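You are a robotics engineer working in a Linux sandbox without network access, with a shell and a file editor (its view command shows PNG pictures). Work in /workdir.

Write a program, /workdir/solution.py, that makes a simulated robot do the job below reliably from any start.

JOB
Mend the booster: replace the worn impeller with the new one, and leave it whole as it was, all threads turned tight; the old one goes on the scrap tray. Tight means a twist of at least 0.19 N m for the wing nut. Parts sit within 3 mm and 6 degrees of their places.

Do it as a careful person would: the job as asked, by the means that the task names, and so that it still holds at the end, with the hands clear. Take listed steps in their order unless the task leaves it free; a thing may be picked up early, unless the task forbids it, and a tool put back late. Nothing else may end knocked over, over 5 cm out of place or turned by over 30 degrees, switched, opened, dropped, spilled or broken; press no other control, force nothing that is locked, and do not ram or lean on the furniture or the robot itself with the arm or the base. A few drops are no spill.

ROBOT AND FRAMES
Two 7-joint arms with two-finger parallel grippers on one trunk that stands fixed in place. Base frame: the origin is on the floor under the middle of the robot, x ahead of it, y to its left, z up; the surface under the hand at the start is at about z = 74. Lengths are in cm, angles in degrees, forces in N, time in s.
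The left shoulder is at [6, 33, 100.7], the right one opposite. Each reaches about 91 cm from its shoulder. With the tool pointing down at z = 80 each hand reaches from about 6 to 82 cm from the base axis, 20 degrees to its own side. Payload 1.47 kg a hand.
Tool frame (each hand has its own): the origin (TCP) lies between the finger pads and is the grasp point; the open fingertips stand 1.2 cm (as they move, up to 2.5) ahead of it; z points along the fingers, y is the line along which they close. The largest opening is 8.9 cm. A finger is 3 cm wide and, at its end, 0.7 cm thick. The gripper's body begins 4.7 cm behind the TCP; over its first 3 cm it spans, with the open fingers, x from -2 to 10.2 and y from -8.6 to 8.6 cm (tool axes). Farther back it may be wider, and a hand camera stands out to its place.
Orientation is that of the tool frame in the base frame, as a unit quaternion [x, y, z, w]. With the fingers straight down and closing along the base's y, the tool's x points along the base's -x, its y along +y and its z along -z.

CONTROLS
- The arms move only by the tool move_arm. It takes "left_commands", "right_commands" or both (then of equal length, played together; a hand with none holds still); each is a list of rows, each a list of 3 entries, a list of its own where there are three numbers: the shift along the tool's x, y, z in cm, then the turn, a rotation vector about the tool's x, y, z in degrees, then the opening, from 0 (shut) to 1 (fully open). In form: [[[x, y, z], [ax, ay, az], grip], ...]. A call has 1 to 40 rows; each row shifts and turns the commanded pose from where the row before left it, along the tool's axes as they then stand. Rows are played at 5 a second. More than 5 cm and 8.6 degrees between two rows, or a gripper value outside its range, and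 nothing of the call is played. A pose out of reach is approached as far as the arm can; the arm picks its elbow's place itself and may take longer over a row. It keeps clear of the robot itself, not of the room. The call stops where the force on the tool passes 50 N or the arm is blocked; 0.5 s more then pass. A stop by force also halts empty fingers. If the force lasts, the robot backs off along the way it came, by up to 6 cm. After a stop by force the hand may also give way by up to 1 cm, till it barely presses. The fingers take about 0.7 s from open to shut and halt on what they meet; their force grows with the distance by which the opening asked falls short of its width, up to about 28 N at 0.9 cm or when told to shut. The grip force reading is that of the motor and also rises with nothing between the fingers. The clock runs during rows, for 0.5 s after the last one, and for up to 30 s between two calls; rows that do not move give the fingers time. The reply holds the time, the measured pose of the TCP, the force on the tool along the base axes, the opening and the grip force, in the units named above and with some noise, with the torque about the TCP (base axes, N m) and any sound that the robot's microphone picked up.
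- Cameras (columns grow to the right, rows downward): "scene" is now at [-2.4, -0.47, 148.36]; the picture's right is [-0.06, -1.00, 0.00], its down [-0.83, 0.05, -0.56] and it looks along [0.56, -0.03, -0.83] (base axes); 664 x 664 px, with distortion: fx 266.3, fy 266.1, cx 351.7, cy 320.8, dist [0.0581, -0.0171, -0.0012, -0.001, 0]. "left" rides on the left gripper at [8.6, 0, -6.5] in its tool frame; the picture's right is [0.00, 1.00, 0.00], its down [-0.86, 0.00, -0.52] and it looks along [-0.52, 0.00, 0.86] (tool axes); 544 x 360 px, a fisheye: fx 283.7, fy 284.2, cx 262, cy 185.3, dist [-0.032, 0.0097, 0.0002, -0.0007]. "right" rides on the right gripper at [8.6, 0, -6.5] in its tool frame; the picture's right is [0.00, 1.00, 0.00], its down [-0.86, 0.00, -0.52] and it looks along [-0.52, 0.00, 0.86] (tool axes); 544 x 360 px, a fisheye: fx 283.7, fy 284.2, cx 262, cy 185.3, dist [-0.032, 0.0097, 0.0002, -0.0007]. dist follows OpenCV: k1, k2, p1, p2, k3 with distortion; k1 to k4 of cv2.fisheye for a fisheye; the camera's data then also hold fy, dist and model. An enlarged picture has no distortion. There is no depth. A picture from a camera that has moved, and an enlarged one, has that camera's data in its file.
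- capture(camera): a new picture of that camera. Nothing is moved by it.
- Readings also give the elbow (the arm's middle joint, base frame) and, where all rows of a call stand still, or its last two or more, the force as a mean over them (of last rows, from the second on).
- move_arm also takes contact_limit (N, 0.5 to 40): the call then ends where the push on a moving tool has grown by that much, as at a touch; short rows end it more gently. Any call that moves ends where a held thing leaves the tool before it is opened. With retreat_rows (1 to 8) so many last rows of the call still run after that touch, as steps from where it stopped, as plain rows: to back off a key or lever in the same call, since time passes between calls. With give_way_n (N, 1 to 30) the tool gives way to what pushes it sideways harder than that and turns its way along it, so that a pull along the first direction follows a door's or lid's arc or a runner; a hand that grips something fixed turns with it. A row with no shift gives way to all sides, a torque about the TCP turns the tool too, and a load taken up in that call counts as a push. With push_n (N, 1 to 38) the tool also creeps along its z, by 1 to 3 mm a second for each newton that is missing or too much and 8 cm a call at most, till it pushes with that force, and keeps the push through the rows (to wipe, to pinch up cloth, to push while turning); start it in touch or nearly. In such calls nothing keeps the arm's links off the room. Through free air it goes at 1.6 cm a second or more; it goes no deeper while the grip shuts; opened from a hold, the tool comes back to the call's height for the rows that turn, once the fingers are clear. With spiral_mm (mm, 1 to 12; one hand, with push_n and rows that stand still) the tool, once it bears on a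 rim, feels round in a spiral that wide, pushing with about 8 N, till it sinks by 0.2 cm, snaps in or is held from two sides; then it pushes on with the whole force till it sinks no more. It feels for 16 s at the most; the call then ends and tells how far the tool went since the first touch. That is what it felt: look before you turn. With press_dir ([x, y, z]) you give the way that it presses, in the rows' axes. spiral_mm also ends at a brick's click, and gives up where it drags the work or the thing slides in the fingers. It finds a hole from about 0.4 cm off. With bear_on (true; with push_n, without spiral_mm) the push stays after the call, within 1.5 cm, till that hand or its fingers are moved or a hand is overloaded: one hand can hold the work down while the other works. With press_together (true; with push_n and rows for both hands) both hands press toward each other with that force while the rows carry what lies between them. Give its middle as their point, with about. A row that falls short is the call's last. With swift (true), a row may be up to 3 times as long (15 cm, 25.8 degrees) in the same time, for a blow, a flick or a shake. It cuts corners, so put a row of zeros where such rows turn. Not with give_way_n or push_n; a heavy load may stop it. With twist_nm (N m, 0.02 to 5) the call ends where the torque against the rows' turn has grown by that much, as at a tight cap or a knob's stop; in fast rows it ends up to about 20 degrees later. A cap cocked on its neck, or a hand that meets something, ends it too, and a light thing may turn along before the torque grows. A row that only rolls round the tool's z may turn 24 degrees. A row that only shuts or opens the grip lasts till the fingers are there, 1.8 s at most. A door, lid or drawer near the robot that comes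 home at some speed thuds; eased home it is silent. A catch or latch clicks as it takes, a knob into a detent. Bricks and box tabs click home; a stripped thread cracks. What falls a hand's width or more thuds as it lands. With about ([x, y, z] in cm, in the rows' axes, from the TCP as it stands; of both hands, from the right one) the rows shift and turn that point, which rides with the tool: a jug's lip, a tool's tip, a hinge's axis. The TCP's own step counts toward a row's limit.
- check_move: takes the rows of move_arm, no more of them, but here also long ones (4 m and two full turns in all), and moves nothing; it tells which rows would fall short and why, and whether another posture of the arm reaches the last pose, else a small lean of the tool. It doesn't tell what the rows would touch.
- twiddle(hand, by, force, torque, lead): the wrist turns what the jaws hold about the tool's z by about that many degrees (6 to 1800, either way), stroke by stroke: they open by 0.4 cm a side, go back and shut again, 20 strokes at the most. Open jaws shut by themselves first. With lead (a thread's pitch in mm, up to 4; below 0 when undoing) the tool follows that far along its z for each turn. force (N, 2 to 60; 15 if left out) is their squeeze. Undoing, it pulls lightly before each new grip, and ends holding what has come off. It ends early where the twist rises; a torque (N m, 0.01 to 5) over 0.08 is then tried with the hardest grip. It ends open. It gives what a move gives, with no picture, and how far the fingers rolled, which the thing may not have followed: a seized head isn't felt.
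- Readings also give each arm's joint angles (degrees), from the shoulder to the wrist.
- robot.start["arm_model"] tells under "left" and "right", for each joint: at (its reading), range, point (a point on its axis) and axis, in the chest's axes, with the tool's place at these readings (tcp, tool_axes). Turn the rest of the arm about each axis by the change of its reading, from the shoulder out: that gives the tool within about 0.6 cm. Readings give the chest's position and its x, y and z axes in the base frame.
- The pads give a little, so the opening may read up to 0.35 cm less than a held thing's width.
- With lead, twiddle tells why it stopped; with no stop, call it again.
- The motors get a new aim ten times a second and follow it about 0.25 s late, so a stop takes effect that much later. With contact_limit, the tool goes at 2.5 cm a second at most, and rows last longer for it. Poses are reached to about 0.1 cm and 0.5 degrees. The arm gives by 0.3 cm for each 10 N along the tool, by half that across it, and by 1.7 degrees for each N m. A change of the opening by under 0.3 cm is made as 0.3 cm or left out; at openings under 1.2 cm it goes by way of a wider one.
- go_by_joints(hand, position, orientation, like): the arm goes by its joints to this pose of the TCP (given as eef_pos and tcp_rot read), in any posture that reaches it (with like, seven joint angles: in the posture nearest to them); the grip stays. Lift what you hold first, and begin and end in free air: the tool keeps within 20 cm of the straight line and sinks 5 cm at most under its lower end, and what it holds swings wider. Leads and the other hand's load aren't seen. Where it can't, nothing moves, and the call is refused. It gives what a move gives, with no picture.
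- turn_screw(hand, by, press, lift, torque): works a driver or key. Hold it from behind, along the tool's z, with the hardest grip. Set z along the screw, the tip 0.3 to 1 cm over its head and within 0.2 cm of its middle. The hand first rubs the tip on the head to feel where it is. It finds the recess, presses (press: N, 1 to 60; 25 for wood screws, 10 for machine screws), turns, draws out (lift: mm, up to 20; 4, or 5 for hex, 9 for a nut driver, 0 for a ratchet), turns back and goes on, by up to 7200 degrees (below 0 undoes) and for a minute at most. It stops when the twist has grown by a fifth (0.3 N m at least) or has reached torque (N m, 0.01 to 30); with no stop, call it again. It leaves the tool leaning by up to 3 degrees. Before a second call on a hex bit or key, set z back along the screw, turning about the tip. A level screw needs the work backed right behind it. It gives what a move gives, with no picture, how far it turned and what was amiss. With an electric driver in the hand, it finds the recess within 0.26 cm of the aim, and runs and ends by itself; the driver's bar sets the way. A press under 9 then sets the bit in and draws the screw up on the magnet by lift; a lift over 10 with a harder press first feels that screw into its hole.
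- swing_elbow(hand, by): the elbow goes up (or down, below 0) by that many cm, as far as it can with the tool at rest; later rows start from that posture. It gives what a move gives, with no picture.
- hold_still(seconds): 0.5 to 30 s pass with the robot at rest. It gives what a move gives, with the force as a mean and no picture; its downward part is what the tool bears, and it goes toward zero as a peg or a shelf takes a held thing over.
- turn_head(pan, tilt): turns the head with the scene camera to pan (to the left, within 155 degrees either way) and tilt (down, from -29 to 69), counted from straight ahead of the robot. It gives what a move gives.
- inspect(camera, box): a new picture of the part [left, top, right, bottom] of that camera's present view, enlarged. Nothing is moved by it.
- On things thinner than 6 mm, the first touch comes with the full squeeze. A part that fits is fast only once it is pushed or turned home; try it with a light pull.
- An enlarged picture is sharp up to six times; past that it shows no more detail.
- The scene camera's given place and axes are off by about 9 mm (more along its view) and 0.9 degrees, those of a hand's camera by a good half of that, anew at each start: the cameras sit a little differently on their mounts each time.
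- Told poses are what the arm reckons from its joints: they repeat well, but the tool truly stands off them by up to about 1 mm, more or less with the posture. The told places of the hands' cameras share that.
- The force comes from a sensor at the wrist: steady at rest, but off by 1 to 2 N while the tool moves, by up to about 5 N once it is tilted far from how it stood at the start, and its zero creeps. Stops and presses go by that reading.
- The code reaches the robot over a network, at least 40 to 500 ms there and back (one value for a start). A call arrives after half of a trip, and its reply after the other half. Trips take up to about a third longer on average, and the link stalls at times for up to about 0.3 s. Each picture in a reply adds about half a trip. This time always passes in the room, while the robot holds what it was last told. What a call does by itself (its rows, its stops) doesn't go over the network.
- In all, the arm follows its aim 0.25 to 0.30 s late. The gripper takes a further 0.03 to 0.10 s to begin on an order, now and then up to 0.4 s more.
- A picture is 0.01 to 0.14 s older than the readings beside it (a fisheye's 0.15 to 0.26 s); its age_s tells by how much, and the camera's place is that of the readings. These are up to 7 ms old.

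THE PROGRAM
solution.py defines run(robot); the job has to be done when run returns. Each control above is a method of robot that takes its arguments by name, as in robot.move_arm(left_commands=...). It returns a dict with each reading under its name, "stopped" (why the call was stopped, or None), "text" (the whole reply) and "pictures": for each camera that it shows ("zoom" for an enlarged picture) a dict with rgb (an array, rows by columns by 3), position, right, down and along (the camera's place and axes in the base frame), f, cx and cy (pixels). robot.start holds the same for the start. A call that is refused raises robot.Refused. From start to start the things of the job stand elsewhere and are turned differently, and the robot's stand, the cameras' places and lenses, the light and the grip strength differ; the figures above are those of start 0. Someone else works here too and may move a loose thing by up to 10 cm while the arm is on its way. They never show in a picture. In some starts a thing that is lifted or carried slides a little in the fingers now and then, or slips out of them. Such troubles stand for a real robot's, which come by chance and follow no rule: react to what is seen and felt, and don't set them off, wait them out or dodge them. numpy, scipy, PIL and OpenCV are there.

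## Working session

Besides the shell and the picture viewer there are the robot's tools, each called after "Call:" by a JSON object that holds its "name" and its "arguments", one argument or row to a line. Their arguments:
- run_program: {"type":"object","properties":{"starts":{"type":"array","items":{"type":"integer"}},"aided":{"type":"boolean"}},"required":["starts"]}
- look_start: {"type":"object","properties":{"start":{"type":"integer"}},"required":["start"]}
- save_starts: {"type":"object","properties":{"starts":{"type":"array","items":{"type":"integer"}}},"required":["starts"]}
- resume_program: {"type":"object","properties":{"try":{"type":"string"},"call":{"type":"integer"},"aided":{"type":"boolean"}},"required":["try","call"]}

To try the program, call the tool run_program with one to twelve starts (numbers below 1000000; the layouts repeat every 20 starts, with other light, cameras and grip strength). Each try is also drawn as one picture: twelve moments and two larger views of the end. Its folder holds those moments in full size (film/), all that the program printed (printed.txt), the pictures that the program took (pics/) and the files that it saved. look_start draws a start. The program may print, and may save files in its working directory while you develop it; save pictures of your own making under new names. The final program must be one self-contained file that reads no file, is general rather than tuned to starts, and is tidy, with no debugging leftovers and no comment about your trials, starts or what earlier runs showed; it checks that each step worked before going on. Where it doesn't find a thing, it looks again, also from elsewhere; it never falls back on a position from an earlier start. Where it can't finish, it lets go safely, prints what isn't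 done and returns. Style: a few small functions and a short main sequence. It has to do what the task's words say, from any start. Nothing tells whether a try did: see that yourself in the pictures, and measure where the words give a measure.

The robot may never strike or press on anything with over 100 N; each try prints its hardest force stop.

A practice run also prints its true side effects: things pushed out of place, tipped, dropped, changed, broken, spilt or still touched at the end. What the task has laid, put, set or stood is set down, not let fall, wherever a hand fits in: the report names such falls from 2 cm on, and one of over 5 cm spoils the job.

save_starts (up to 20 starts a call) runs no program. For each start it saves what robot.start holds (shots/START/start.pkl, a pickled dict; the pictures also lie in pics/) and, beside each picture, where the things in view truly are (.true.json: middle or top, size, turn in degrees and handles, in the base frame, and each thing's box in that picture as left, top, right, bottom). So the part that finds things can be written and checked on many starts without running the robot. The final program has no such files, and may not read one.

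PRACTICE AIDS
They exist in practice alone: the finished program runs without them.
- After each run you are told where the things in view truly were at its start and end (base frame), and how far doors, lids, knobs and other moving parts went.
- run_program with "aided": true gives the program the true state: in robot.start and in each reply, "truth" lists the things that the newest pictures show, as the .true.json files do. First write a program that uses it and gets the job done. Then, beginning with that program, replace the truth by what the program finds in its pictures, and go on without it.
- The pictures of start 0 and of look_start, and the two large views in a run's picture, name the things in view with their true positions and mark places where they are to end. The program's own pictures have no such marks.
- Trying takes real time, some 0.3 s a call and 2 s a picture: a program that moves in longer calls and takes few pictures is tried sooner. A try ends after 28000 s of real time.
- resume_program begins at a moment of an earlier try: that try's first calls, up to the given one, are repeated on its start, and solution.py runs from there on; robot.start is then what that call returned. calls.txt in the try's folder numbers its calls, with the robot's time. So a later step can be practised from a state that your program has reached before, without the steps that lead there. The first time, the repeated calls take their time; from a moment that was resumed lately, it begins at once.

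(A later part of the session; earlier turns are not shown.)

```bash
cd /workdir && cat src/b_view.py src/c_arm.py
```

```text
# --------------------------------------------------------------------------------------- seeing

STANDING = np.array([1, 1, 0.003, 0.01, 0.01, 10])  # how freely a fit may shift and turn a pose
GRIPPED = np.array([1, 0.3, 1, 0.5, 3, 3])
ANYHOW = np.array([1, 1, 1, 3, 3, 10])
LEANS = [frame(turn=turn) for size in (10, 22) for turn in around(8, (size, 0, 0))]


def pairs(pixels):
    return np.stack([pixels.real, pixels.imag], -1)


def hides(body, points, eye):
    """Whether the line from each point to the eye runs through the body."""
    faces = ConvexHull(body).equations
    outside, rate = points @ faces[:, :3].T + faces[:, 3] + 0.05, (eye - points) @ faces[:, :3].T
    crossing = -outside / np.where(rate == 0, 1e-9, rate)
    return np.where(rate < 0, crossing, 0).max(1) < np.where(rate < 0, 1, crossing).min(1)


class View:
    """An undistorted picture, and the camera that took it."""

    def __init__(self, picture, mount=np.eye(4), screens=()):
        self.rgb, self.focus = picture["rgb"], picture["f"]
        self.centre = complex(picture["cx"], picture["cy"])
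        self.told = np.eye(4)
        self.told[:3] = np.transpose([picture[key] for key in ("right", "down", "along", "position")])
        self.camera = self.told @ mount
        self.screens = list(screens)  # solids that stand in the way

    def project(self, points, camera=None):
        local = apply(inv(self.camera if camera is None else camera), points)
        return self.centre + self.focus * (local[..., 0] + 1j * local[..., 1]) / local[..., 2]

    def scale(self, pose):
        """Pixels to the cm at that place."""
        return self.focus / apply(inv(self.camera), pose[:3, 3])[2]

    def strokes(self, outline):
        """Where the strokes appear, and their directions, doubled so that the sense is lost."""
        start, end = self.project(outline).T
        return start, np.exp(2j * np.angle(end - start))

    def in_sight(self, shape, pose):
        """The share of the shape's outline that nothing hides."""
        points = apply(pose, shape.outline[:, 0])
        pixels = pairs(self.project(points))
        seen = ((pixels > 3) & (pixels < np.subtract(self.rgb.shape[1::-1], 4))).all(1)
        for body in self.screens + [apply(pose, body) for body in shape.bodies]:
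            seen &= ~hides(body, points, self.camera[:3, 3])
        return shape.outline[seen]

    @cached_property
    def edges(self):
        """The doubled direction of the edge at each pixel that lies on one, else zero."""
        soft = cv2.GaussianBlur(np.sqrt(self.rgb.astype(np.float32) + 4), (0, 0), 1.3)
        down, right = np.gradient(soft, axis=(0, 1))
        slope = np.sqrt(((right + 1j * down) ** 2).sum(2))
        slope *= 10 / np.median(abs(slope[slope != 0]))
        thin = cv2.Canny(slope.real.astype(np.int16), slope.imag.astype(np.int16), 25, 50, None, True)
        return (thin > 0) * -np.exp(2j * np.angle(slope))

    @cached_property
    def edge_tree(self):
        rows, columns = np.nonzero(self.edges)
        return cKDTree(np.c_[columns, rows, 5 * pairs(self.edges[rows, columns])])

    def match(self, outline, reach):
        """For each stroke the nearest edge pixel, and whether it is within reach and in line."""
        pixels, ways = self.strokes(outline)
        tree = self.edge_tree
        found = tree.data[tree.query(np.c_[pairs(pixels), 5 * pairs(ways)])[1]]
        edge, way = found[:, :2] @ [1, 1j], found[:, 2:] @ [0.2, 0.2j]
        return edge, (abs(edge - pixels) < max(reach, 2.0)) & (abs(way - ways) < 0.7)

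    def search(self, shape, guess, spread, taken):
        """The likeliest few poses of the shape at the guess's height, within spread of it."""
        step, scale = 0.08, self.scale(guess)
        field = np.pad(ndimage.gaussian_filter(self.edges, max(1.5, step * scale))[1:-1, 1:-1], 1)

        def fit(pose, shifts):
            total = np.zeros(len(shifts))
            outline = apply(pose, shape.outline)
            for point, way in zip(outline[:, 0], self.strokes(outline)[1]):
                pixels = np.rint(pairs(self.project(point + shifts))).astype(int)
                columns, rows = pixels.clip(0, np.subtract(field.shape[::-1], 1)).T
                total += (field[rows, columns] / way).real
            return total

        grid = np.arange(-spread, spread + step / 2, step)
        shifts = box(grid, grid, [0])
        for pose in taken:
            shifts = shifts[norm(shifts + (guess - pose)[:3, 3], axis=1) > 1.5]
        shifts = shifts[np.argsort(-fit(guess, shifts))[:400]]
        turns = np.arange(0, shape.symmetry or 1, 10 / shape.radius) - shape.symmetry / 2
        poses = [guess @ upright(turn=turn) for turn in turns]
        fits, best = np.array([fit(pose, shifts) for pose in poses]), []
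        while len(best) < 4 and fits.max() > 0:
            turn, shift = np.unravel_index(fits.argmax(), fits.shape)
            best.append(frame(shifts[shift]) @ poses[turn])
            fits[:, norm(shifts - shifts[shift], axis=1) < 0.25] = 0
        return best

    def refine(self, shape, guess, slack):
        """Lay the outline on the edges. Gives the share of it that fits, and the pose."""
        scale, change = self.scale(guess), np.zeros(6)

        def moved(by):
            return guess @ frame(by[:3], by[3:] * [1, 1, shape.symmetry > 0])

        for reach in (0.3, 0.2, 0.12, 0.08, 0.05, 0.05):
            outline = self.in_sight(shape, moved(change))
            edge, good = self.match(apply(moved(change), outline), reach * scale)
            if good.sum() < 8:
                return 0.0, guess

            def misses(by):
                start, end = self.project(apply(moved(by), outline[good])).T
                across = ((edge[good] - start) * np.exp(-1j * np.angle(end - start))).imag
                return np.r_[across / (1 + across ** 2 / 4) ** 0.25, by / slack]

            change = least_squares(misses, change, x_scale="jac", max_nfev=12).x
        good = self.match(apply(moved(change), outline), 0.05 * scale)[1]
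        return good.sum() / max(len(good), 0.4 * len(shape.outline)), moved(change)

    def best(self, shape, guesses, slack):
        return max((self.refine(shape, guess, slack) for guess in guesses), key=lambda fit: fit[0])

    def find(self, shape, guess, spread, taken=()):
        """The best fit at the guess's height and lean, or else a clearly better one at others."""
        places = self.search(shape, guess, spread, taken) or [guess]
        share, pose = self.best(shape, places, STANDING)
        leaning = [place @ lean for place in places[:2] for lean in LEANS if share < 0.75]
        askew = self.best(shape, [pose, *leaning], ANYHOW)
        return askew if askew[0] > share + 0.1 else (share, pose)


CELL = 0.25
PLAN = np.dstack(np.mgrid[15:85:CELL, -80:55:CELL])  # the table and its surround, from above


def colour_maps(view, height):
    """Where on the plan each colour lies, judged against the table's own."""
    pixels = pairs(view.project(np.insert(PLAN, 2, height, axis=2))).astype(np.float32)
    rgb = cv2.remap(cv2.GaussianBlur(view.rgb, (0, 0), 1), pixels, None, cv2.INTER_LINEAR)
    tint = np.log(rgb + 8.0) @ np.transpose([[1, -1, 0], [0, -1, 1], [1 / 3] * 3])
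    middle = (abs(PLAN - [47, -8]) < [15, 45]).all(2) & rgb.any(2)
    red, blue, light = np.moveaxis(tint - np.median(tint[middle], axis=0), 2, 0)
    return {"table": (abs(red) < 0.07) & (abs(blue) < 0.1) & (-0.9 < light) & (light < 0.35),
            "red": red > 0.35,
            "blue": (blue > 0.35) & (red < -0.25),
            "brass": (blue < -0.2) & (red < 0.3),
            "green": (red < -0.2) & (blue < 0.15),
            "black": (light < -0.6) & (red > -0.25) & (red < 0.1) & rgb.any(2)}


def blobs(view, part, level):
    """Poses at which the picture has a patch of the part's colour and size, the clearest first."""
    size = part.shape.radius / CELL
    mask = colour_maps(view, level + part.shape.middle[2])[part.colour] * 1.0
    patch = ndimage.gaussian_filter(mask, size / 2) - ndimage.gaussian_filter(mask, 1.5 * size)
    peaks = (patch == ndimage.maximum_filter(patch, int(3 * size))) & (patch > 0.1)
    return [upright(*xy, level, heading(part.pose)) for xy in PLAN[peaks][np.argsort(-patch[peaks])]]


# --------------------------------------------------------------------------------------- moving

class Arm:
    """One arm, with its jaws and its camera."""

    def __init__(self, robot, side):
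        self.robot, self.side, self.reply = robot, side, robot.start
        self.shoulder = np.array(robot.start["arm_model"][side]["point"][0][:2])
        self.lens = View(robot.start["pictures"][side])
        self.camera = inv(self.pose) @ self.lens.told
        self.mount = np.eye(4)  # from where the camera is said to sit to where it does
        self.calibrated = False
        self.aim, self.opening = self.pose, WIDEST  # what the arm and the jaws were last told
        self.rest = self.read("force")  # what the force reads while nothing is touched
        self.held, self.hold = None, None  # the part in the jaws, and its pose in the tool's frame

    def read(self, name):
        return np.array(self.reply[f"{self.side}_{name}"])

    @property
    def pose(self):
        return frame(self.read("eef_pos"), Rotation.from_quat(self.read("tcp_rot")).as_rotvec(True))

    def azimuth(self, pose):
        return bearing(pose[:2, 3] - self.shoulder)

    def reaches(self, pose):
        return norm(pose[:2, 3] - self.shoulder) <= REACH - 1

    def within(self, pose):
        """The pose, drawn in toward the shoulder if it lies out of reach."""
        out, limit = pose[:2, 3] - self.shoulder, np.sqrt(REACH ** 2 - (pose[2, 3] - TABLE) ** 2)
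        return upright(*out * min(limit / norm(out) - 1, 0)) @ pose

    def wrist(self, pose):
        """How far the wrist is rolled from the middle of its range with the tool at that pose."""
        return wrap(heading(pose) - self.azimuth(pose))

    def over(self, pose, height, wrist=0):
        """The tool pointing down on that place."""
        return self.within(upright(*pose[:2, 3], height, self.azimuth(pose) + wrist) @ DOWN)

    def play(self, steps, **guards):
        """Make these steps, each in the tool's frame. False if something stopped them."""
        rows = [[step[:3, 3].tolist(), turn_of(step).tolist(), self.opening / WIDEST] for step in steps]
        while rows:
            try:
                self.reply = self.robot.move_arm(**{f"{self.side}_commands": rows[:40]}, **guards)
            except self.robot.Refused as refusal:
                raise Setback(f"a move was refused: {refusal}") from refusal
            rows = [] if self.reply["stopped"] else rows[40:]
        self.aim = self.pose if self.reply["stopped"] else reduce(np.matmul, steps, self.aim)
        if self.held:
            self.held.pose = self.pose @ self.hold
            gone = "left the tool" in (self.reply["stopped"] or "")
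            if gone or self.read("gripper_width") < self.held.shape.width / 2:
                lost, self.held = self.held, None
                lost.pose = levelled(lost.pose, TABLE)
                raise Setback(f"the {lost.name} slipped out")
        return not self.reply["stopped"]

    def reckon(self):
        """An unloaded arm at rest stands where it is aimed, but for a little friction."""
        miss = inv(self.aim) @ self.pose
        trust = 1.0 if norm(miss[:3, 3]) > 0.2 or norm(turn_of(miss)) > 1.5 else 0.35
        self.aim = self.aim @ frame(trust * miss[:3, 3], trust * turn_of(miss))

    def steps(self, start, goal, stride):
        """A straight way that rolls round the side which the wrist's range allows."""
        joint = self.read("joint angles")[6] * np.sign(self.shoulder[1])
        wrist = joint + wrap(self.wrist(start) - joint) if start is self.aim else self.wrist(start)
        swing = self.azimuth(goal) + self.wrist(goal) - self.azimuth(start) - wrist
        lean, shift = turn_of(inv(upright(turn=swing) @ start) @ goal), (goal - start)[:3, 3]
        count = 1 + int(max(norm(shift) / stride, np.hypot(swing, norm(lean)) / 8.3))
        poses = [upright(*(start[:3, 3] + shift * share), swing * share)
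                 @ frame(turn=turn_of(start)) @ frame(turn=lean * share)
                 for share in np.linspace(0, 1, count + 1)]
        return [inv(a) @ b for a, b in zip(poses, poses[1:])]

    def go(self, *goals, stride=4.5, **guards):
        """Pass through these poses, meeting nothing, and come to rest."""
        legs = [self.steps(start, goal, stride) for start, goal in zip((self.aim, *goals), goals)]
        free = self.play(sum(legs, []) + [frame()] * 2, **guards)
        self.reckon()
        if not free or apart(self.pose, goals[-1]) > 1.0:
            raise Setback(f"the {self.side} hand did not get where it was sent")

    def raised(self, pose, height):
        return self.within(upright(z=max(height - pose[2, 3], 0)) @ pose)

    def travel(self, goal):
        """Go up, across and down."""
        near = norm((self.aim - goal)[:2, 3]) < 1.5 and norm(turn_of(inv(self.aim) @ goal)) < 10
        corners = [self.raised(pose, CARRY) for pose in (self.aim, goal) if pose[2, 3] < CARRY]
        self.go(*([] if near else corners), goal)

    def face(self, place):
        """Hover over that place, or lean toward it if it is out of reach."""
        hover = self.over(place, ROAM)
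        self.travel(hover @ frame(turn=(0, min(1.5 * norm((place - hover)[:2, 3]), 35), 0)))

    def park(self):
        self.travel(self.over(upright(30, 1.4 * self.shoulder[1]), ROAM + 8))

    def rolls(self, turn, lead=0.0):
        """Steps about the tool's own axis, anticlockwise from above, that rise by lead a turn."""
        count = 1 + int(abs(turn) / 23.5)
        return [upright(z=-lead * turn / 360 / count, turn=-turn / count)] * count

    def release(self, opening, then=()):
        self.opening, self.held = min(opening, WIDEST), None
        self.play([frame(), *then, frame()])
        self.reckon()

    def grip(self, part, leeway=0.2):
        self.rest, self.opening = self.read("force"), 0.0
        self.play([frame()])
        if not -0.2 < self.read("gripper_width") - part.shape.width < leeway:
            raise Setback(f"the jaws missed the {part.name}")
        self.held, self.hold = part, inv(self.pose) @ part.pose

    @property
    def push(self):
        return self.read("force") - self.rest

    def ease(self, by, most):
        """Creep up or down, giving way sideways. False, and unloaded, if the force reaches most."""
        start, way = self.pose, np.sign(by)
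        for _ in range(60):
            gone = self.pose[2, 3] - start[2, 3]
            if way * gone >= abs(by):
                return True
            if -way * self.push[2] > most:
                break
            shift = [*(0.6 * GIVE * self.push[:2]), way * (0.18 + 0.3 * max(gone, 0))]
            self.play([frame(shift @ start[:3, :3], 0.3 * turn_of(inv(self.pose) @ start))])
        self.play(self.steps(self.aim, self.pose, 0.5))
        return False

    def look(self, centre, radius):
        """An enlarged picture of the level disc with that centre and radius."""
        rim = apply(inv(self.pose @ self.camera @ self.mount), cylinder(radius, -1, 1) + centre)
        aside = rim[:, 0] + 1j * rim[:, 1]
        pixels = pairs(self.lens.centre + self.lens.focus
                       * np.arctan2(abs(aside), rim[:, 2]) * np.exp(1j * np.angle(aside)))
        size = np.array(self.lens.rgb.shape[1::-1])
        half = np.clip(np.ptp(pixels, axis=0).max() / 2, size[0] / 12, size[1] / 2)
        middle = np.clip((pixels.min(0) + pixels.max(0)) / 2, half, size - half)
        window = [int(edge) for edge in (*(middle - half), *(middle + half))]
        picture = self.robot.inspect(camera=self.side, box=window)["pictures"]["zoom"]
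        gap = self.read("gripper_width") / 2
        screens = around(2, np.r_[box((-1.5, 1.5), (gap, gap + 0.9), [2.55]),
                                  box((-1.5, 1.5), (gap, gap + 1.8), [-3.0])])
        if self.held:
            screens += [apply(self.hold, body) for body in self.held.shape.bodies]
        return View(picture, self.mount, [apply(self.pose, screen) for screen in screens])
```

```bash
cd /workdir && cat src/d_job.py; cat dev/build.sh; ls dev
```

```text
# -------------------------------------------------------------------------------------- finding

class Bench:
    """The two arms, and what is known of the things before them."""

    def __init__(self, robot):
        self.robot, self.left, self.right = robot, Arm(robot, "left"), Arm(robot, "right")
        self.arm = self.left  # the one at work
        self.pump = Part("pump", PUMP, "blue", upright(z=TABLE))
        self.tray = Part("scrap tray", TRAY, "red", upright(z=TABLE))
        self.new = Part("new impeller", IMPELLER, "brass", upright(z=TRAY_FLOOR), upright(z=12.8), 38)
        self.worn = Part("worn impeller", IMPELLER, "green", None, upright(z=12.8))
        self.diffuser = Part("diffuser", DIFFUSER, "black", None, upright(z=13.9), 8)
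        self.cover = Part("cover", COVER, "blue", None, upright(z=14.5), 12)
        self.nuts = [Part(f"{name} wing nut", NUT, "brass", None, upright(0, y, 15.3), 4)
                     for name, y in (("right", -STUD_SPACING), ("left", STUD_SPACING))]
        self.fitted = [self.worn, self.diffuser, self.cover, *self.nuts]
        self.things = [self.pump, self.tray, self.new, *self.fitted]
        for part in self.fitted:
            part.pose = self.pump.pose @ part.seat

    @property
    def top(self):
        """What tells from above where the pump stands."""
        return self.cover if self.cover in self.fitted else self.pump

    def note(self, part, pose):
        if part is self.top:
            change = levelled(pose, 0) @ inv(levelled(part.pose, 0))
            for member in (self.pump, *self.fitted):
                member.pose = change @ member.pose
        else:
            part.pose = pose

    def use(self, arm):
        if arm is not self.arm:
            self.arm.park()
            self.arm = arm

    def overview(self):
        side = self.robot.start["pictures"]["scene"]["rgb"].shape[0]
        window = [side // 7, side // 7, side * 6 // 7, side * 6 // 7]
        return View(self.robot.inspect(camera="scene", box=window)["pictures"]["zoom"])


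def sight(bench, part, guess, spread):
    """Look for the part within spread of the guess, and note its pose if it is there."""
    view = bench.arm.look(apply(guess, part.shape.middle), part.shape.radius + spread)
    if part is bench.tray:
        found = [pose for pose in blobs(view, part, TABLE) if apart(pose, guess) < 1.5 * spread]
    else:
        twins = [other.pose for other in bench.things if other.shape is part.shape and other != part]
        share, pose = view.find(part.shape, guess, spread, twins)
        found = [pose] if share >= part.shape.sure else []
    if found:
        bench.note(part, found[0])
    return bool(found)


def guesses(bench, part):
    """Where it was, on the pump, where the head sees its colour, and then all over the table."""
    last, loose = part.pose, part.seat is not None and part not in bench.fitted
    level = min(last[2, 3], TRAY_FLOOR) if loose else last[2, 3]
    if last[:2, 3].any():
        yield last
        for height in (THREAD, 0, 1.5, 2.2) if loose else ():
            yield upright(z=height) @ bench.pump.pose @ part.seat
    yield from blobs(bench.overview(), part, level)[:4]
    grid = [upright(x, y, level, heading(last)) for x in (36, 54) for y in range(-66, 43, 18)]
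    yield from sorted(grid, key=lambda place: apart(place, last))


def sightings(bench, part):
    """Go looking for the part, and yield whenever it seems to be in sight."""
    for guess in guesses(bench, part):
        if norm(guess[:2, 3] - bench.arm.shoulder) < REACH + 25:
            bench.arm.face(guess)
            if sight(bench, part, guess, 10.5):
                yield
    raise Setback(f"the {part.name} is nowhere to be seen")


def locate(bench, part):
    next(sightings(bench, part))


def calibrate(bench, part):
    """Find how the camera truly sits on the hand, from views all round a part of known height."""
    arm, shape, level, views, poses = bench.arm, part.shape, part.pose[2, 3], [], []
    locate(bench, part)
    part.pose = levelled(part.pose, level)
    for wrist, aside in ((-120, 4), (-40, -4), (40, 4), (120, -4)):
        arm.travel(arm.over(part.pose, level + 15, wrist) @ frame((0, aside, 0)))
        views.append(arm.look(apply(part.pose, shape.middle), shape.radius + 2))
        poses.append(views[-1].find(shape, part.pose, 3)[1])
    points, values = shape.outline[:, 0], np.r_[np.zeros(6), part.pose[:2, 3], heading(part.pose)]

    def unpack(by):
        return frame(by[:3], by[3:6]), upright(by[6], by[7], level, by[8])

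    def misses(by, seen):
        mount, pose = unpack(by)
        expected = [view.project(apply(pose, points), view.told @ mount) for view in views]
        return pairs(np.subtract(expected, seen)).ravel()

    for _ in range(3):
        seen = [view.project(apply(pose, points)) for view, pose in zip(views, poses)]
        solution = least_squares(misses, values, loss="soft_l1", args=[seen])
        values = solution.x
        mount, pose = unpack(values)
        for view in views:
            view.camera = view.told @ mount
        shares, poses = zip(*[view.refine(shape, pose, ANYHOW) for view in views])
    if min(shares) < SURE or solution.fun.std() > 3:
        raise Setback(f"the views of the {part.name} disagree")
    arm.mount, arm.calibrated = mount, True
    bench.note(part, pose)


def free_spot(bench, part, arms):
    """A near place on bare table, well within these arms' reach, with room for the hand."""
    table = ndimage.median_filter(colour_maps(bench.overview(), TABLE)["table"], 5)
    room = ndimage.distance_transform_edt(np.pad(table, 1))[1:-1, 1:-1] * CELL
    for other in bench.things:
        if other != part:
            room = np.minimum(room, norm(PLAN - other.pose[:2, 3], axis=2) - other.shape.radius)
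    merit = np.minimum(room, 11.5) + 3 * np.minimum(room, part.shape.radius + 2.5)
    merit += 2 * np.minimum(norm(PLAN - bench.pump.pose[:2, 3], axis=2), 21)
    merit -= 0.15 * norm(PLAN - part.pose[:2, 3], axis=2)
    for arm in arms:
        out = norm(PLAN - arm.shoulder, axis=2)
        merit -= 0.4 * np.maximum(out, REACH - 11) + 4 * abs(out - out.clip(30, REACH - 6))
    return upright(*PLAN.reshape(-1, 2)[merit.argmax()], TABLE)


# ------------------------------------------------------------------------------------- handling

def clearance(bench, tool):
    """How far the hand's body and camera stay from the pump's axis, below the pump's top."""
    points = apply(tool, HAND) - bench.pump.pose[:3, 3]
    return norm(points[points[:, 2] < 19.5, :2], axis=1).min(initial=99)


def awkwardness(bench, tool):
    return 3 * max(11 - clearance(bench, tool), 0) + (bench.arm.wrist(tool) / 110) ** 6


def best_grip(bench, part):
    """The tool's pose on the part. Close beside the pump, it has to lean away from it."""
    poses = [part.pose] + [bench.pump.pose @ part.seat] * (part.shape in (COVER, DIFFUSER))
    turns = range(0, 360, part.shape.symmetry if part.shape in (NUT, IMPELLER) else 90)
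    grip = min((upright(z=part.shape.grip, turn=turn) @ DOWN for turn in turns),
               key=lambda grip: sum(awkwardness(bench, pose @ grip) for pose in poses))
    if part.pose[2, 3] > TABLE + 5 or clearance(bench, part.pose @ grip) > 8.3:
        return grip
    tips = 0.8 if part.shape is NUT else part.shape.grip - FINGER + 0.6
    leaning = frame((0, 0, tips), (0, 25, 0)) @ upright(z=FINGER) @ DOWN
    return min((upright(turn=turn) @ leaning for turn in range(0, 360, 15)),
               key=lambda grip: awkwardness(bench, part.pose @ grip))


def grasp(bench, part):
    """Find the part and close the jaws on it. Tells whether they hold it squarely."""
    arm = bench.arm
    arm.opening = WIDEST
    for _ in sightings(bench, bench.top if part in bench.fitted else part):
        grip = best_grip(bench, part)
        square = tilt(grip) < 1
        arm.opening = part.shape.opening if square else 4.8
        arm.travel(part.pose @ grip @ upright(z=-6))
        if sight(bench, part, part.pose, 0.8):
            break
    arm.go(part.pose @ grip, stride=0.5, contact_limit=6)
    arm.grip(part, 0.2 if square else 3.5)
    return square


def check_hold(arm):
    """See how the part sits in the jaws by now. A nut is hidden by them, and goes by feel."""
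    part = arm.held
    if part.shape is not NUT:
        view = arm.look(apply(part.pose, part.shape.middle), part.shape.radius + 1)
        view.screens = view.screens[:2]
        slides = [part.pose @ upright(z=-depth, turn=turn)
                  for depth in (0, 0.4, 0.8, 1.2, 1.6, -0.4, -0.8) for turn in (0, -4, 4)]
        share, pose = view.best(part.shape, slides, GRIPPED)
        if share >= SURE:
            part.pose, arm.hold = pose, inv(arm.pose) @ pose


def lower(arm, goal, height, press):
    """Lower the held part by feel from that height on to the goal, and press it home."""
    part, tool = arm.held, goal @ inv(arm.hold)
    arm.go(upright(z=height + 1) @ tool, upright(z=height) @ tool, stride=0.8)
    arm.rest = arm.read("force")
    way = arm.steps(arm.aim, upright(z=-0.8) @ tool, 0.15)
    afloat = arm.play(way, contact_limit=2.5) or arm.ease(-3, press)
    if apart(part.pose, goal) > 0.25:
        check_hold(arm)
    if afloat or abs((part.pose - goal)[2, 3]) > (0.75 if part.shape is NUT else 0.3):
        raise Setback(f"the {part.name} does not come to rest where it should")


def let_go(arm):
    arm.release(arm.read("gripper_width") + 1, [upright(z=-step) for step in (0.5, 1.5, 2, 2, 0)])


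def handiest(bench, goal, step):
    """The goal, turned by whichever multiple of step suits the hand best."""
    return min((goal @ upright(turn=turn) for turn in range(0, 360, step)),
               key=lambda pose: awkwardness(bench, pose @ inv(bench.arm.hold)))


def set_down(bench, spot):
    arm, part, goal = bench.arm, bench.arm.held, handiest(bench, spot, 15)
    arm.travel(upright(z=3.5) @ goal @ inv(arm.hold))
    check_hold(arm)
    lower(arm, goal, 1.5, 1.5)
    part.pose = levelled(part.pose, goal[2, 3])
    let_go(arm)


def put_aside(bench, *other_arms):
    set_down(bench, free_spot(bench, bench.arm.held, [bench.arm, *other_arms]))


def strokes(arm, way):
    """Yields the rolls of stroke after stroke and the nut's rise, and takes it anew between them.

    The hand follows the nut's height by the turns made, and its axis by the side force.
    """
    nut = arm.held
    (*axis, level), seat = nut.pose[:3, 3], TABLE + nut.seat[2, 3]
    for _ in range(18):
        turn = way * max(90 - way * arm.wrist(arm.aim), 5)
        level = np.clip(level + PITCH * turn / 360, seat, seat + THREAD)
        yield arm.rolls(turn, PITCH), level - seat
        axis = axis + 0.4 * GIVE * arm.push[:2]
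        nut.pose = upright(*axis, level, heading(arm.pose))
        centred = nut.pose @ upright(z=NUT.grip) @ DOWN
        arm.release(4.6, arm.steps(arm.aim, centred, 1) + arm.rolls(-180 * way))
        arm.grip(nut)


def unscrew(arm):
    for rolls, rise in strokes(arm, 1):
        if not arm.play(rolls, twist_nm=0.7):
            return False
        if rise > THREAD - 0.05 and arm.ease(1.0, 2.2):
            return True
    return False


def catch_thread(arm):
    """Give the nut its first turn under a light push, and try with a light pull that it holds."""
    rolls = arm.rolls(-150 - arm.wrist(arm.aim), PITCH)
    if not arm.play([upright(z=0.1), *rolls], twist_nm=0.15) or arm.ease(1.0, 2.2):
        raise Setback(f"the {arm.held.name} does not catch its thread")


def screw_tight(arm):
    slack = arm.read("ft_torque")[2]
    for rolls, _ in strokes(arm, -1):
        if not arm.play(rolls, twist_nm=0.12):
            for _ in range(10):
                arm.play(arm.rolls(-4, PITCH))
                if arm.read("ft_torque")[2] - slack >= TIGHT:
                    return
    raise Setback(f"the {arm.held.name} does not come tight")


def draw_out(bench):
    """Free the held part from the pump, if that is where it is."""
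    arm, part = bench.arm, bench.arm.held
    if apart(part.pose, bench.pump.pose @ part.seat) < 4:
        if not (arm.ease(1.0, 2.2) or unscrew(arm) if part.shape is NUT else arm.ease(2.2, 36)):
            raise Setback(f"the {part.name} does not come off")
    if part in bench.fitted:
        bench.fitted.remove(part)


def pick_up(bench, part):
    if not grasp(bench, part):
        put_aside(bench)
        grasp(bench, part)
    draw_out(bench)


# ---------------------------------------------------------------------------------------- steps

def survey(bench, part):
    bench.use(bench.right)
    calibrate(bench, part)
    locate(bench, bench.new)


def take_off(bench, part, *other_arms):
    bench.use(bench.right)
    pick_up(bench, part)
    put_aside(bench, *other_arms)


def scrap(bench, part):
    """A tray beyond the right arm's reach is served by the left one, by way of the table."""
    locate(bench, bench.tray)
    if bench.right.reaches(bench.tray.pose) and bench.right.reaches(part.pose):
        bench.use(bench.right)
    else:
        ready = bench.left.calibrated and bench.left.reaches(part.pose)
        if bench.right.reaches(part.pose) and not ready:
            take_off(bench, part, bench.left)
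        bench.use(bench.left)
        if not bench.left.calibrated:
            calibrate(bench, part)
    pick_up(bench, part)
    set_down(bench, levelled(bench.tray.pose, TRAY_FLOOR))
    locate(bench, part)
    locate(bench, bench.tray)
    if apart(part.pose, bench.tray.pose) > 2.5:
        raise Setback(f"the {part.name} is not in the middle of the scrap tray")


def line_up(bench, part):
    """Bring the held part over its seat, and see from there exactly where that is."""
    arm, mark, goal = bench.arm, bench.pump, bench.pump.pose @ part.seat
    if part.shape is NUT:
        goal = handiest(bench, goal @ upright(z=THREAD, turn=-40), 180) @ upright(turn=50)
        mark = Part("stud", STUD, "", levelled(goal, TABLE + STUD_HEIGHT))
    elif part.shape is IMPELLER:
        goal = handiest(bench, goal, 60)
    seat = inv(mark.pose) @ goal
    arm.travel(upright(z=6.5) @ goal @ inv(arm.hold) @ frame((-0.5 * part.shape.width, 0, 0)))
    check_hold(arm)
    if not sight(bench, mark, mark.pose, 0.5):
        raise Setback("the pump is no longer where it was")
    return mark.pose @ seat


def put_on(bench, part):
    bench.use(bench.right)
    pick_up(bench, part)
    lower(bench.arm, line_up(bench, part), 1.2 if part.shape is NUT else 3.5, part.press)
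    if part.shape is NUT:
        catch_thread(bench.arm)
    bench.fitted.append(part)
    if part.shape is NUT:
        screw_tight(bench.arm)
    let_go(bench.arm)
    seat = bench.pump.pose @ part.seat
    view = bench.arm.look(apply(seat, part.shape.middle), part.shape.radius + 1)
    share, part.pose = view.find(part.shape, levelled(part.pose, seat[2, 3]), 0.5)
    if share < SURE or apart(part.pose, seat) > 0.3 or tilt(part.pose) > 4:
        raise Setback(f"the {part.name} does not sit in its place")


def recover(bench):
    """Put down what is carried, take the hand clear and see where the pump stands."""
    arm = bench.arm
    for _ in range(3):
        with suppress(Setback):
            if arm.held and arm.held not in bench.fitted:
                draw_out(bench)
                put_aside(bench)
    with suppress(Setback):
        if arm.pose[2, 3] < CARRY:
            let_go(arm)
        arm.opening = WIDEST
        arm.go(arm.raised(arm.aim, ROAM))
        if arm is bench.right:
            locate(bench, bench.top)


def attempt(bench, step, part):
    for _ in range(6):
        try:
            step(bench, part)
            return True
        except Setback as setback:
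            print(f"Setback: {setback}.")
            recover(bench)
    return False


def run(robot):
    bench = Bench(robot)
    steps = [(survey, bench.cover),
             *[(take_off, part) for part in (*bench.nuts, bench.cover, bench.diffuser)],
             (scrap, bench.worn),
             *[(put_on, part) for part in (bench.new, bench.diffuser, bench.cover, *bench.nuts)]]
    while steps and attempt(bench, *steps[0]):
        steps.pop(0)
    with suppress(Setback):
        bench.arm.park()
    left = ", ".join(f"{step.__name__.replace('_', ' ')} the {part.name}" for step, part in steps)
    print(f"Not done: {left}." if steps else "The booster is mended.")
#!/bin/sh
cd /workdir; cat src/*.py > solution.py; [ "$1" = dev ] && cat dev/tail.py $2 >> solution.py; python3 -m py_compile solution.py && rm -rf __pycache__
build.sh
c1.py
cal1.npy
d.sh
e1.py
e10.py
e2.py
e3.py
e4.py
e5.py
e6.py
e7.py
e8.py
e9.py
forces.py
g1.py
g2.py
lg.py
lib0.py
mont.py
rec.py
scores.py
slides.py
sub.py
t1.py
t2.py
t3.py
t4.py
t5.py
t6.py
tail.py
v0.py
```

```bash
cd /workdir && cat dev/tail.py dev/d.sh dev/rec.py; ls runs | tail -14; grep -n -i -E "leant|stops so far|50 N" runs/018_start4/detail.txt | cut -c1-300 | head -5
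```

```text
# ======== dev tail
import pickle, json, traceback, os
def _wall():
    open('tick', 'w').close(); return os.stat('tick').st_mtime
_T0 = _wall()
_main = run
_G = {'calls': 0, 'truth': {}, 'log': [], 'clock': 0}
_NAMES = {id(PUMP): 'PUMP', id(COVER): 'COVER', id(DIFFUSER): 'DIFFUSER', id(IMPELLER): 'IMPELLER', id(NUT): 'NUT', id(STUD): 'STUD'}
_f = open('detail.txt', 'w')
def _say(*a, loud=True):
    line = f"[{_G['calls']} {_G['clock']:.0f}s] " + ' '.join(str(x) for x in a)
    _f.write(line + '\n'); _f.flush()
    if loud: _G['log'].append(line)
def _r(a, n=2): return np.round(np.asarray(a, float), n).tolist()
def _p(pose): return f"{_r(pose[:3,3])} {_r(turn_of(upright(turn=-heading(pose))@pose)[:2],1)} h{heading(pose):.1f}"
class _Proxy:
    def __init__(s, robot): s._r = robot; s.start = robot.start; s.Refused = robot.Refused
    def __getattr__(s, name):
        def call(**kw):
            r = getattr(s._r, name)(**kw); _G['calls'] += 1; _G['clock'] = r.get('clock', _G['clock'])
            side = 'left' if 'left_commands' in kw else 'right'
            if name == 'move_arm':
                rows = kw[side + '_commands']; g = {k: v for k, v in kw.items() if 'commands' not in k}
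                tool = frame(r[side+'_eef_pos'], Rotation.from_quat(r[side+'_tcp_rot']).as_rotvec(True))
                extra = [l[:110] for l in r['text'].split('\n') if not l.startswith(('left_', 'right_', 'chest', 'head', 'clock', 'left joints', 'right joints'))]
                _say(' ', side[0], len(rows), g or '', _p(tool @ DOWN), 'F', r[side+'_force'], 'T', r[side+'_ft_torque'], 'w', r[side+'_gripper_width'], r[side+'_grasp_force'], 'J7', r[side+'_joint angles'][6], extra or '',
                     loud=any('force on the tool changed' not in e and 'torque' not in e for e in extra))
            seen = {}
            for t in r.get('truth') or []:
                k = t['name']; seen[k] = seen.get(k, []) + [(t['centre'], t['yaw'], t['tilt'], t['foot_top_z'][0])]
            for k, v in seen.items():
                if _G['truth'].get(k) != v:
                    for e in v:
                        if e not in _G['truth'].get(k, []): _say('      T', k, *e, loud=False)
                _G['truth'][k] = v
            if 'zoom' in (r.get('pictures') or {}): r['pictures']['zoom']['call'] = _G['pics'] = _G.get('pics', -1) + 1
            return r
        return call
_init = View.__init__
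def _init2(self, picture, *a, **k): _init(self, picture, *a, **k); self.call = picture.get('call')
View.__init__ = _init2
_fits = []
def _wrapfit(name):
    fn = getattr(View, name)
    def w(self, shape, guess, *a):
        _G['depth'] = _G.get('depth', 0) + 1
        try: share, pose = fn(self, shape, guess, *a)
        finally: _G['depth'] -= 1
        if not _G['depth']:
            if name == 'best': guess = guess[0]
            _say(f'   {name} {_NAMES.get(id(shape))} pic {self.call} {share:.2f}', _p(pose), 'd', _r((inv(guess)@pose)[:3,3]), _r(turn_of(inv(guess)@pose),1))
            _fits.append(dict(fn=name, call=self.call, shape=_NAMES.get(id(shape)), guess=guess.copy(), args=a, share=share, pose=pose.copy(), camera=self.camera, told=self.told, f=self.focus, c=self.centre, screens=self.screens, truth=dict(_G['truth'])))
        return share, pose
    setattr(View, name, w)
for _n in ('find', 'best'): _wrapfit(_n)
def _trace(name):
    fn = globals()[name]
    def w(*a, **k):
        _say(name, *[x.name for x in a if isinstance(x, Part)], f'wall {_wall()-_T0:.0f}')
        try: out = fn(*a, **k)
        except Setback as e: _say('!!', name, e); raise
        if name == 'calibrate': _say('  mount', _r(a[0].arm.mount[:3,3]), _r(turn_of(a[0].arm.mount)), _p(a[1].pose))
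        elif out is not None: _say('  ->', _p(out) if np.shape(out) == (4, 4) else _r(out))
        return out
    globals()[name] = w
for _n in ('survey', 'take_off', 'scrap', 'put_on', 'calibrate', 'free_spot', 'lower', 'unscrew', 'screw_tight', 'grasp', 'recover', 'catch_thread', 'line_up'):
    if _n in globals(): _trace(_n)
def run(robot):
    try: _main(_Proxy(robot))
    except Exception: _say(traceback.format_exc()); print(traceback.format_exc()[-600:])
    pickle.dump(_fits, open('fits.pkl', 'wb'))
    open('brief.txt', 'w').write('\n'.join(_G['log']) + '\n')
    print('\n'.join(l[:150] for l in _G['log'] if '!!' in l)[-600:])
#!/bin/sh
# d.sh run from to [T] : detail lines of these calls
awk -v a=$2 -v b=$3 '{n=substr($1,2)+0} n>=a&&n<=b' /workdir/runs/$1*/detail.txt | sed 's/\["[a-z]* joints allow[^"]*"\]//; s/, /,/g; s/  */ /g' | if [ -z "$4" ]; then grep -v ' T [a-z]'; else cat; fi | cut -c1-${W:-150}
"""offline access to a run's fits"""
import pickle, time, sys, glob
exec(open('/workdir/src/a_shapes.py').read()+open('/workdir/src/b_view.py').read())
np.set_printoptions(precision=2,suppress=True,linewidth=150)
def fits(run):
    d=glob.glob(f'/workdir/runs/{run}')[0]
    F=pickle.load(open(d+'/fits.pkl','rb')); Z=sorted(glob.glob(d+'/pics/*_zoom.png'))
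    for f in F: f['file']=Z[f['call']]; f['run']=run; f['S']=globals().get(f['shape'] or '')
    return F
def view(f,screens=None):
    t=f['told']; v=View(dict(rgb=cv2.imread(f['file'])[...,::-1].copy(),f=f['f'],cx=f['c'].real,cy=f['c'].imag,right=t[:3,0],down=t[:3,1],along=t[:3,2],position=t[:3,3]))
    v.camera=f['camera']; v.screens=f['screens'] if screens is None else screens; return v
def draw(v,shape,pose,label='',size=400):
    im=v.rgb.copy(); im[v.edges!=0]=(im[v.edges!=0]*0.5+[0,110,110]).astype(np.uint8)
    o=apply(pose,v.in_sight(shape,pose)); p,_=v.strokes(o); g=v.match(o,0.05*v.scale(pose))[1] if len(o) else []
    for q,k in zip(p,g): cv2.circle(im,(int(round(q.real)),int(round(q.imag))),2,(0,255,0) if k else (255,0,0),-1)
    im=cv2.resize(im,(size,size),interpolation=cv2.INTER_AREA)
    cv2.putText(im,label,(5,16),0,0.5,(255,0,255),1); return im
def sheet(ims,cols=3,name='pics/m.png'):
    ims=ims+[ims[0]*0]*(-len(ims)%cols)
    cv2.imwrite('/workdir/'+name,np.vstack([np.hstack(ims[i:i+cols]) for i in range(0,len(ims),cols)])[...,::-1])
017_start7
017_start8
018_start0
018_start1
018_start12
018_start13
018_start14
018_start15
018_start16
018_start17
018_start18
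018_start19
018_start4
018_start6
464:[290 557s]   r 1  [39.95, -19.19, 90.22] [-0.1, 0.0] h49.4 F [2.0, 0.8, -0.5] T [0.06, 0.01, 0.0] w 2.0 27.5 J7 -21.0 ['stops so far: 1, the hardest at 50 N', 'stopped in row 1 (right hand): the force on the tool passed its limit at 50 N (the readings are from after the']
465:[291 558s]   r 1  [39.95, -19.19, 90.22] [-0.1, 0.0] h49.4 F [-0.2, -0.8, 2.8] T [-0.06, -0.04, -0.09] w 2.0 28.0 J7 -21.0 ['stops so far: 1, the hardest at 50 N']
466:[292 559s]   r 1  [39.95, -19.19, 90.22] [-0.1, 0.0] h49.4 F [-1.9, -2.1, 7.2] T [0.28, 0.21, -0.01] w 2.0 27.8 J7 -21.0 ['stops so far: 1, the hardest at 50 N']
467:[293 560s]   r 1  [39.96, -19.18, 90.22] [-0.2, 0.2] h49.5 F [-3.4, -0.7, 10.5] T [-0.03, 0.06, -0.1] w 2.0 27.7 J7 -21.1 ['stops so far: 1, the hardest at 50 N']
468:[294 561s]   r 1  [39.96, -19.18, 90.22] [-0.2, 0.1] h49.5 F [-3.0, -1.9, 14.3] T [0.11, 0.31, -0.05] w 2.0 28.1 J7 -21.0 ['stops so far: 1, the hardest at 50 N']
```

```bash
cd /workdir && for s in 0 1 4 6 12 13 14 15 16 17 18 19; do echo "== $s"; grep -i -E "Setback" runs/018_start$s/printed.txt | cut -c1-160; done; ls runs/018_start4; head -30 runs/018_start4/brief.txt | cut -c1-200
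```

```text
== 0
Setback: the right wing nut slipped out.
Setback: the right wing nut slipped out.
Setback: the right hand did not get where it was sent.
Setback: the right hand did not get where it was sent.
Setback: the right hand did not get where it was sent.
Setback: the right hand did not get where it was sent.
== 1
== 4
Setback: the worn impeller slipped out.
Setback: the worn impeller does not come to rest where it should.
Setback: the diffuser slipped out.
Setback: the left wing nut slipped out.
== 6
Setback: the right wing nut slipped out.
== 12
Setback: the worn impeller slipped out.
Setback: the cover slipped out.
== 13
Setback: the left wing nut slipped out.
== 14
== 15
== 16
Setback: the new impeller slipped out.
== 17
Setback: the left wing nut slipped out.
Setback: the jaws missed the diffuser.
Setback: the left wing nut slipped out.
== 18
== 19
brief.txt
calls.txt
detail.txt
film
film.png
fits.pkl
pics
printed.txt
solution.py
tick
[0 0s] survey cover wall 0
[1 6s] calibrate cover wall 5
[4 12s]    find COVER pic 1 0.86 [39.72, -18.5, 88.5] [0.0, 0.0] h-9.5 d [0.22, 0.25, 0.0] [0.0, 0.0, -9.5]
[6 18s]    find COVER pic 2 0.83 [40.74, -19.48, 89.16] [0.0, -0.6] h-9.0 d [1.16, -0.8, 0.66] [0.0, -0.6, 0.5]
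[8 26s]    find COVER pic 3 0.80 [40.48, -18.55, 89.03] [0.8, -0.1] h-9.5 d [0.76, 0.07, 0.53] [0.8, -0.1, -0.1]
[10 33s]    find COVER pic 4 0.81 [39.43, -18.68, 89.12] [0.3, 0.8] h-9.9 d [-0.26, -0.23, 0.62] [0.3, 0.8, -0.4]
[12 40s]    find COVER pic 5 0.71 [39.73, -19.72, 88.5] [-0.0, 0.0] h-8.6 d [0.2, -1.21, 0.0] [-0.0, 0.0, 0.9]
[12 40s]   mount [0.5, -0.11, 0.63] [0.04, 0.55, 0.66] [40.03, -19.2, 88.5] [0.0, 0.0] h-9.9
[15 50s]    find IMPELLER pic 7 0.88 [45.73, -41.24, 74.4] [-0.0, -0.0] h23.0 d [-2.02, 1.01, 0.0] [-0.0, -0.0, 23.0]
[15 50s] take_off right wing nut wall 92
[15 50s] grasp right wing nut wall 92
[17 54s]    find COVER pic 8 0.86 [40.03, -19.2, 88.5] [-0.0, 0.0] h-10.0 d [-0.01, -0.01, -0.0] [-0.0, 0.0, -0.1]
[19 58s]    find NUT pic 9 0.89 [38.85, -25.67, 89.3] [0.0, -0.0] h-10.3 d [-0.03, 0.02, -0.0] [0.0, -0.0, -0.4]
[21 64s]   -> 1.0
[24 67s] unscrew wall 122
[67 157s]   -> 1.0
[67 157s] free_spot right wing nut wall 351
[68 157s]   -> [53.75, -3.25, 74.0] [0.0, 0.0] h0.0
[69 162s] lower wall 359
[74 171s] take_off left wing nut wall 373
[74 171s] grasp left wing nut wall 373
[76 174s]    find COVER pic 11 0.86 [39.97, -19.2, 88.5] [-0.0, 0.0] h-10.3 d [-0.06, -0.01, -0.0] [-0.0, 0.0, -0.3]
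[78 178s]    find NUT pic 12 0.87 [41.18, -12.73, 89.3] [0.0, -0.0] h-10.6 d [0.04, -0.02, -0.0] [0.0, -0.0, -0.4]
[80 184s]   -> 1.0
[82 186s] unscrew wall 398
[125 276s]   -> 1.0
[125 276s] free_spot left wing nut wall 652
[126 276s]   -> [41.25, 1.75, 74.0] [0.0, 0.0] h0.0
[127 281s] lower wall 660
[132 290s] take_off cover wall 672
```

```bash
cd /workdir && W=230 dev/d.sh 018_start4 272 302; sed -n 464p runs/018_start4/detail.txt | cut -c100-500; sed -n 291,292p runs/018_start4/calls.txt | cut -c1-600
```

```text
[272 541s] r 1 [39.97,-19.2,92.4] [-0.2,0.5] h49.3 F [0.8,-0.6,4.1] T [-0.04,0.01,0.01] w 2.0 27.4 J7 -20.3 
[273 542s] r 1 [39.97,-19.19,92.3] [-0.1,0.6] h49.4 F [-1.1,-0.8,5.6] T [-0.07,0.08,0.01] w 2.0 27.6 J7 -20.4 
[274 543s] r 1 [40.0,-19.19,92.21] [-0.2,0.5] h49.3 F [-0.4,-1.9,7.3] T [-0.06,0.05,0.02] w 2.0 28.3 J7 -20.3 
[275 544s] r 1 [39.99,-19.17,92.11] [-0.2,0.4] h49.4 F [-0.8,-0.2,8.3] T [0.01,0.06,0.02] w 2.0 28.3 J7 -20.5 
[276 544s] r 1 [40.02,-19.18,91.91] [-0.1,0.7] h48.9 F [0.0,0.2,7.0] T [0.02,0.02,0.0] w 2.0 28.1 J7 -20.0 
[277 545s] r 1 [39.97,-19.22,91.66] [-0.2,0.5] h49.4 F [0.4,0.4,6.1] T [-0.01,0.05,-0.01] w 2.0 28.0 J7 -20.5 
[278 546s] r 1 [39.99,-19.2,91.59] [-0.2,0.5] h49.4 F [-0.3,-1.5,8.8] T [-0.05,0.11,0.01] w 2.0 28.1 J7 -20.4 
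[279 547s] r 1 [40.02,-19.2,91.35] [-0.1,0.7] h49.4 F [0.1,0.8,7.7] T [-0.07,0.06,0.0] w 2.0 27.6 J7 -20.6 
[280 548s] r 1 [39.99,-19.18,91.25] [-0.3,0.7] h49.4 F [0.4,-0.1,8.7] T [-0.03,0.0,0.0] w 2.0 27.7 J7 -20.5 
[281 549s] r 1 [40.0,-19.15,91.15] [-0.3,0.7] h49.4 F [0.4,0.0,8.6] T [-0.04,-0.02,0.0] w 2.0 27.8 J7 -20.5 
[282 550s] r 1 [39.99,-19.16,90.96] [-0.3,0.7] h49.4 F [0.5,-0.2,8.8] T [-0.02,-0.01,0.02] w 2.0 27.5 J7 -20.5 
[283 551s] r 1 [40.01,-19.16,90.94] [-0.0,0.8] h49.4 F [-0.9,-0.8,12.6] T [-0.17,0.05,0.06] w 2.0 27.5 J7 -20.8 
[284 552s] r 1 [40.01,-19.16,90.94] [0.0,0.6] h49.4 F [-3.4,-2.1,17.4] T [-0.13,0.1,0.03] w 2.0 28.0 J7 -20.8 
[285 553s] r 1 [40.01,-19.16,90.94] [-0.0,0.5] h49.4 F [-4.1,-0.5,19.0] T [-0.07,0.11,0.01] w 2.0 27.3 J7 -20.9 
[286 554s] r 1 [40.01,-19.16,90.84] [-0.1,0.3] h49.4 F [-2.4,-1.1,20.7] T [-0.02,0.1,0.01] w 2.0 28.0 J7 -20.9 
[287 554s] r 1 [39.98,-19.15,90.59] [-0.2,0.2] h49.4 F [0.1,-1.0,18.6] T [-0.02,0.02,0.01] w 2.0 28.0 J7 -20.8 
[288 555s] r 1 [39.98,-19.16,90.59] [-0.2,0.2] h49.4 F [-1.4,0.1,23.2] T [-0.03,0.09,-0.01] w 2.0 27.7 J7 -20.9 
[289 556s] r 1 [39.98,-19.16,90.59] [-0.1,0.0] h49.4 F [-2.7,-0.7,25.6] T [-0.01,0.11,-0.01] w 2.0 27.8 J7 -20.9 
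[290 557s] r 1 [39.95,-19.19,90.22] [-0.1,0.0] h49.4 F [2.0,0.8,-0.5] T [0.06,0.01,0.0] w 2.0 27.5 J7 -21.0 ['stops so far: 1,the hardest at 50 N','stopped in row 1 (right hand): the force on the tool passed its limit at 50 N (the
[291 558s] r 1 [39.95,-19.19,90.22] [-0.1,0.0] h49.4 F [-0.2,-0.8,2.8] T [-0.06,-0.04,-0.09] w 2.0 28.0 J7 -21.0 ['stops so far: 1,the hardest at 50 N']
[292 559s] r 1 [39.95,-19.19,90.22] [-0.1,0.0] h49.4 F [-1.9,-2.1,7.2] T [0.28,0.21,-0.01] w 2.0 27.8 J7 -21.0 ['stops so far: 1,the hardest at 50 N']
[293 560s] r 1 [39.96,-19.18,90.22] [-0.2,0.2] h49.5 F [-3.4,-0.7,10.5] T [-0.03,0.06,-0.1] w 2.0 27.7 J7 -21.1 ['stops so far: 1,the hardest at 50 N']
[294 561s] r 1 [39.96,-19.18,90.22] [-0.2,0.1] h49.5 F [-3.0,-1.9,14.3] T [0.11,0.31,-0.05] w 2.0 28.1 J7 -21.0 ['stops so far: 1,the hardest at 50 N']
[295 562s] r 1 [39.96,-19.18,90.22] [-0.2,0.1] h49.5 F [-3.2,-3.0,17.5] T [0.16,0.08,0.09] w 2.0 27.6 J7 -21.1 ['stops so far: 1,the hardest at 50 N']
[296 563s] r 1 [39.96,-19.18,90.22] [-0.2,0.2] h49.5 F [-3.8,-1.1,18.8] T [0.12,0.03,0.05] w 2.0 27.2 J7 -21.1 ['stops so far: 1,the hardest at 50 N']
[297 564s] r 1 [39.96,-19.18,90.22] [-0.1,0.0] h49.5 F [-3.4,-2.2,22.3] T [0.07,0.04,0.03] w 2.0 28.1 J7 -21.1 ['stops so far: 1,the hardest at 50 N']
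[298 564s] r 1 [39.96,-19.18,90.22] [-0.2,0.2] h49.3 F [-2.6,-4.0,25.7] T [0.24,0.24,0.24] w 2.0 27.8 J7 -20.9 ['stops so far: 1,the hardest at 50 N']
[299 565s] r 1 [39.96,-19.18,90.22] [-0.2,0.2] h49.3 F [-4.0,-2.6,29.3] T [0.19,0.28,0.18] w 2.0 28.5 J7 -20.9 ['stops so far: 1,the hardest at 50 N']
[300 566s] r 1 [39.96,-19.18,90.22] [-0.3,0.1] h49.3 F [-2.3,-0.8,30.1] T [0.17,0.32,0.17] w 2.0 28.3 J7 -20.9 ['stops so far: 1,the hardest at 50 N']
[301 567s] r 1 [39.96,-19.18,90.22] [-0.3,0.1] h49.3 F [-2.2,-1.7,33.1] T [0.16,0.1,0.11] w 2.0 27.9 J7 -20.9 ['stops so far: 1,the hardest at 50 N']
[302 568s] r 1 [39.96,-19.18,90.22] [-0.2,0.1] h49.3 F [-4.2,-2.6,37.4] T [0.11,0.14,0.01] w 2.0 27.7 J7 -20.9 ['stops so far: 1,the hardest at 50 N']
 2.0 27.5 J7 -21.0 ['stops so far: 1, the hardest at 50 N', 'stopped in row 1 (right hand): the force on the tool passed its limit at 50 N (the readings are from after the']
291 558.2 s move_arm
292 559.1 s move_arm
```

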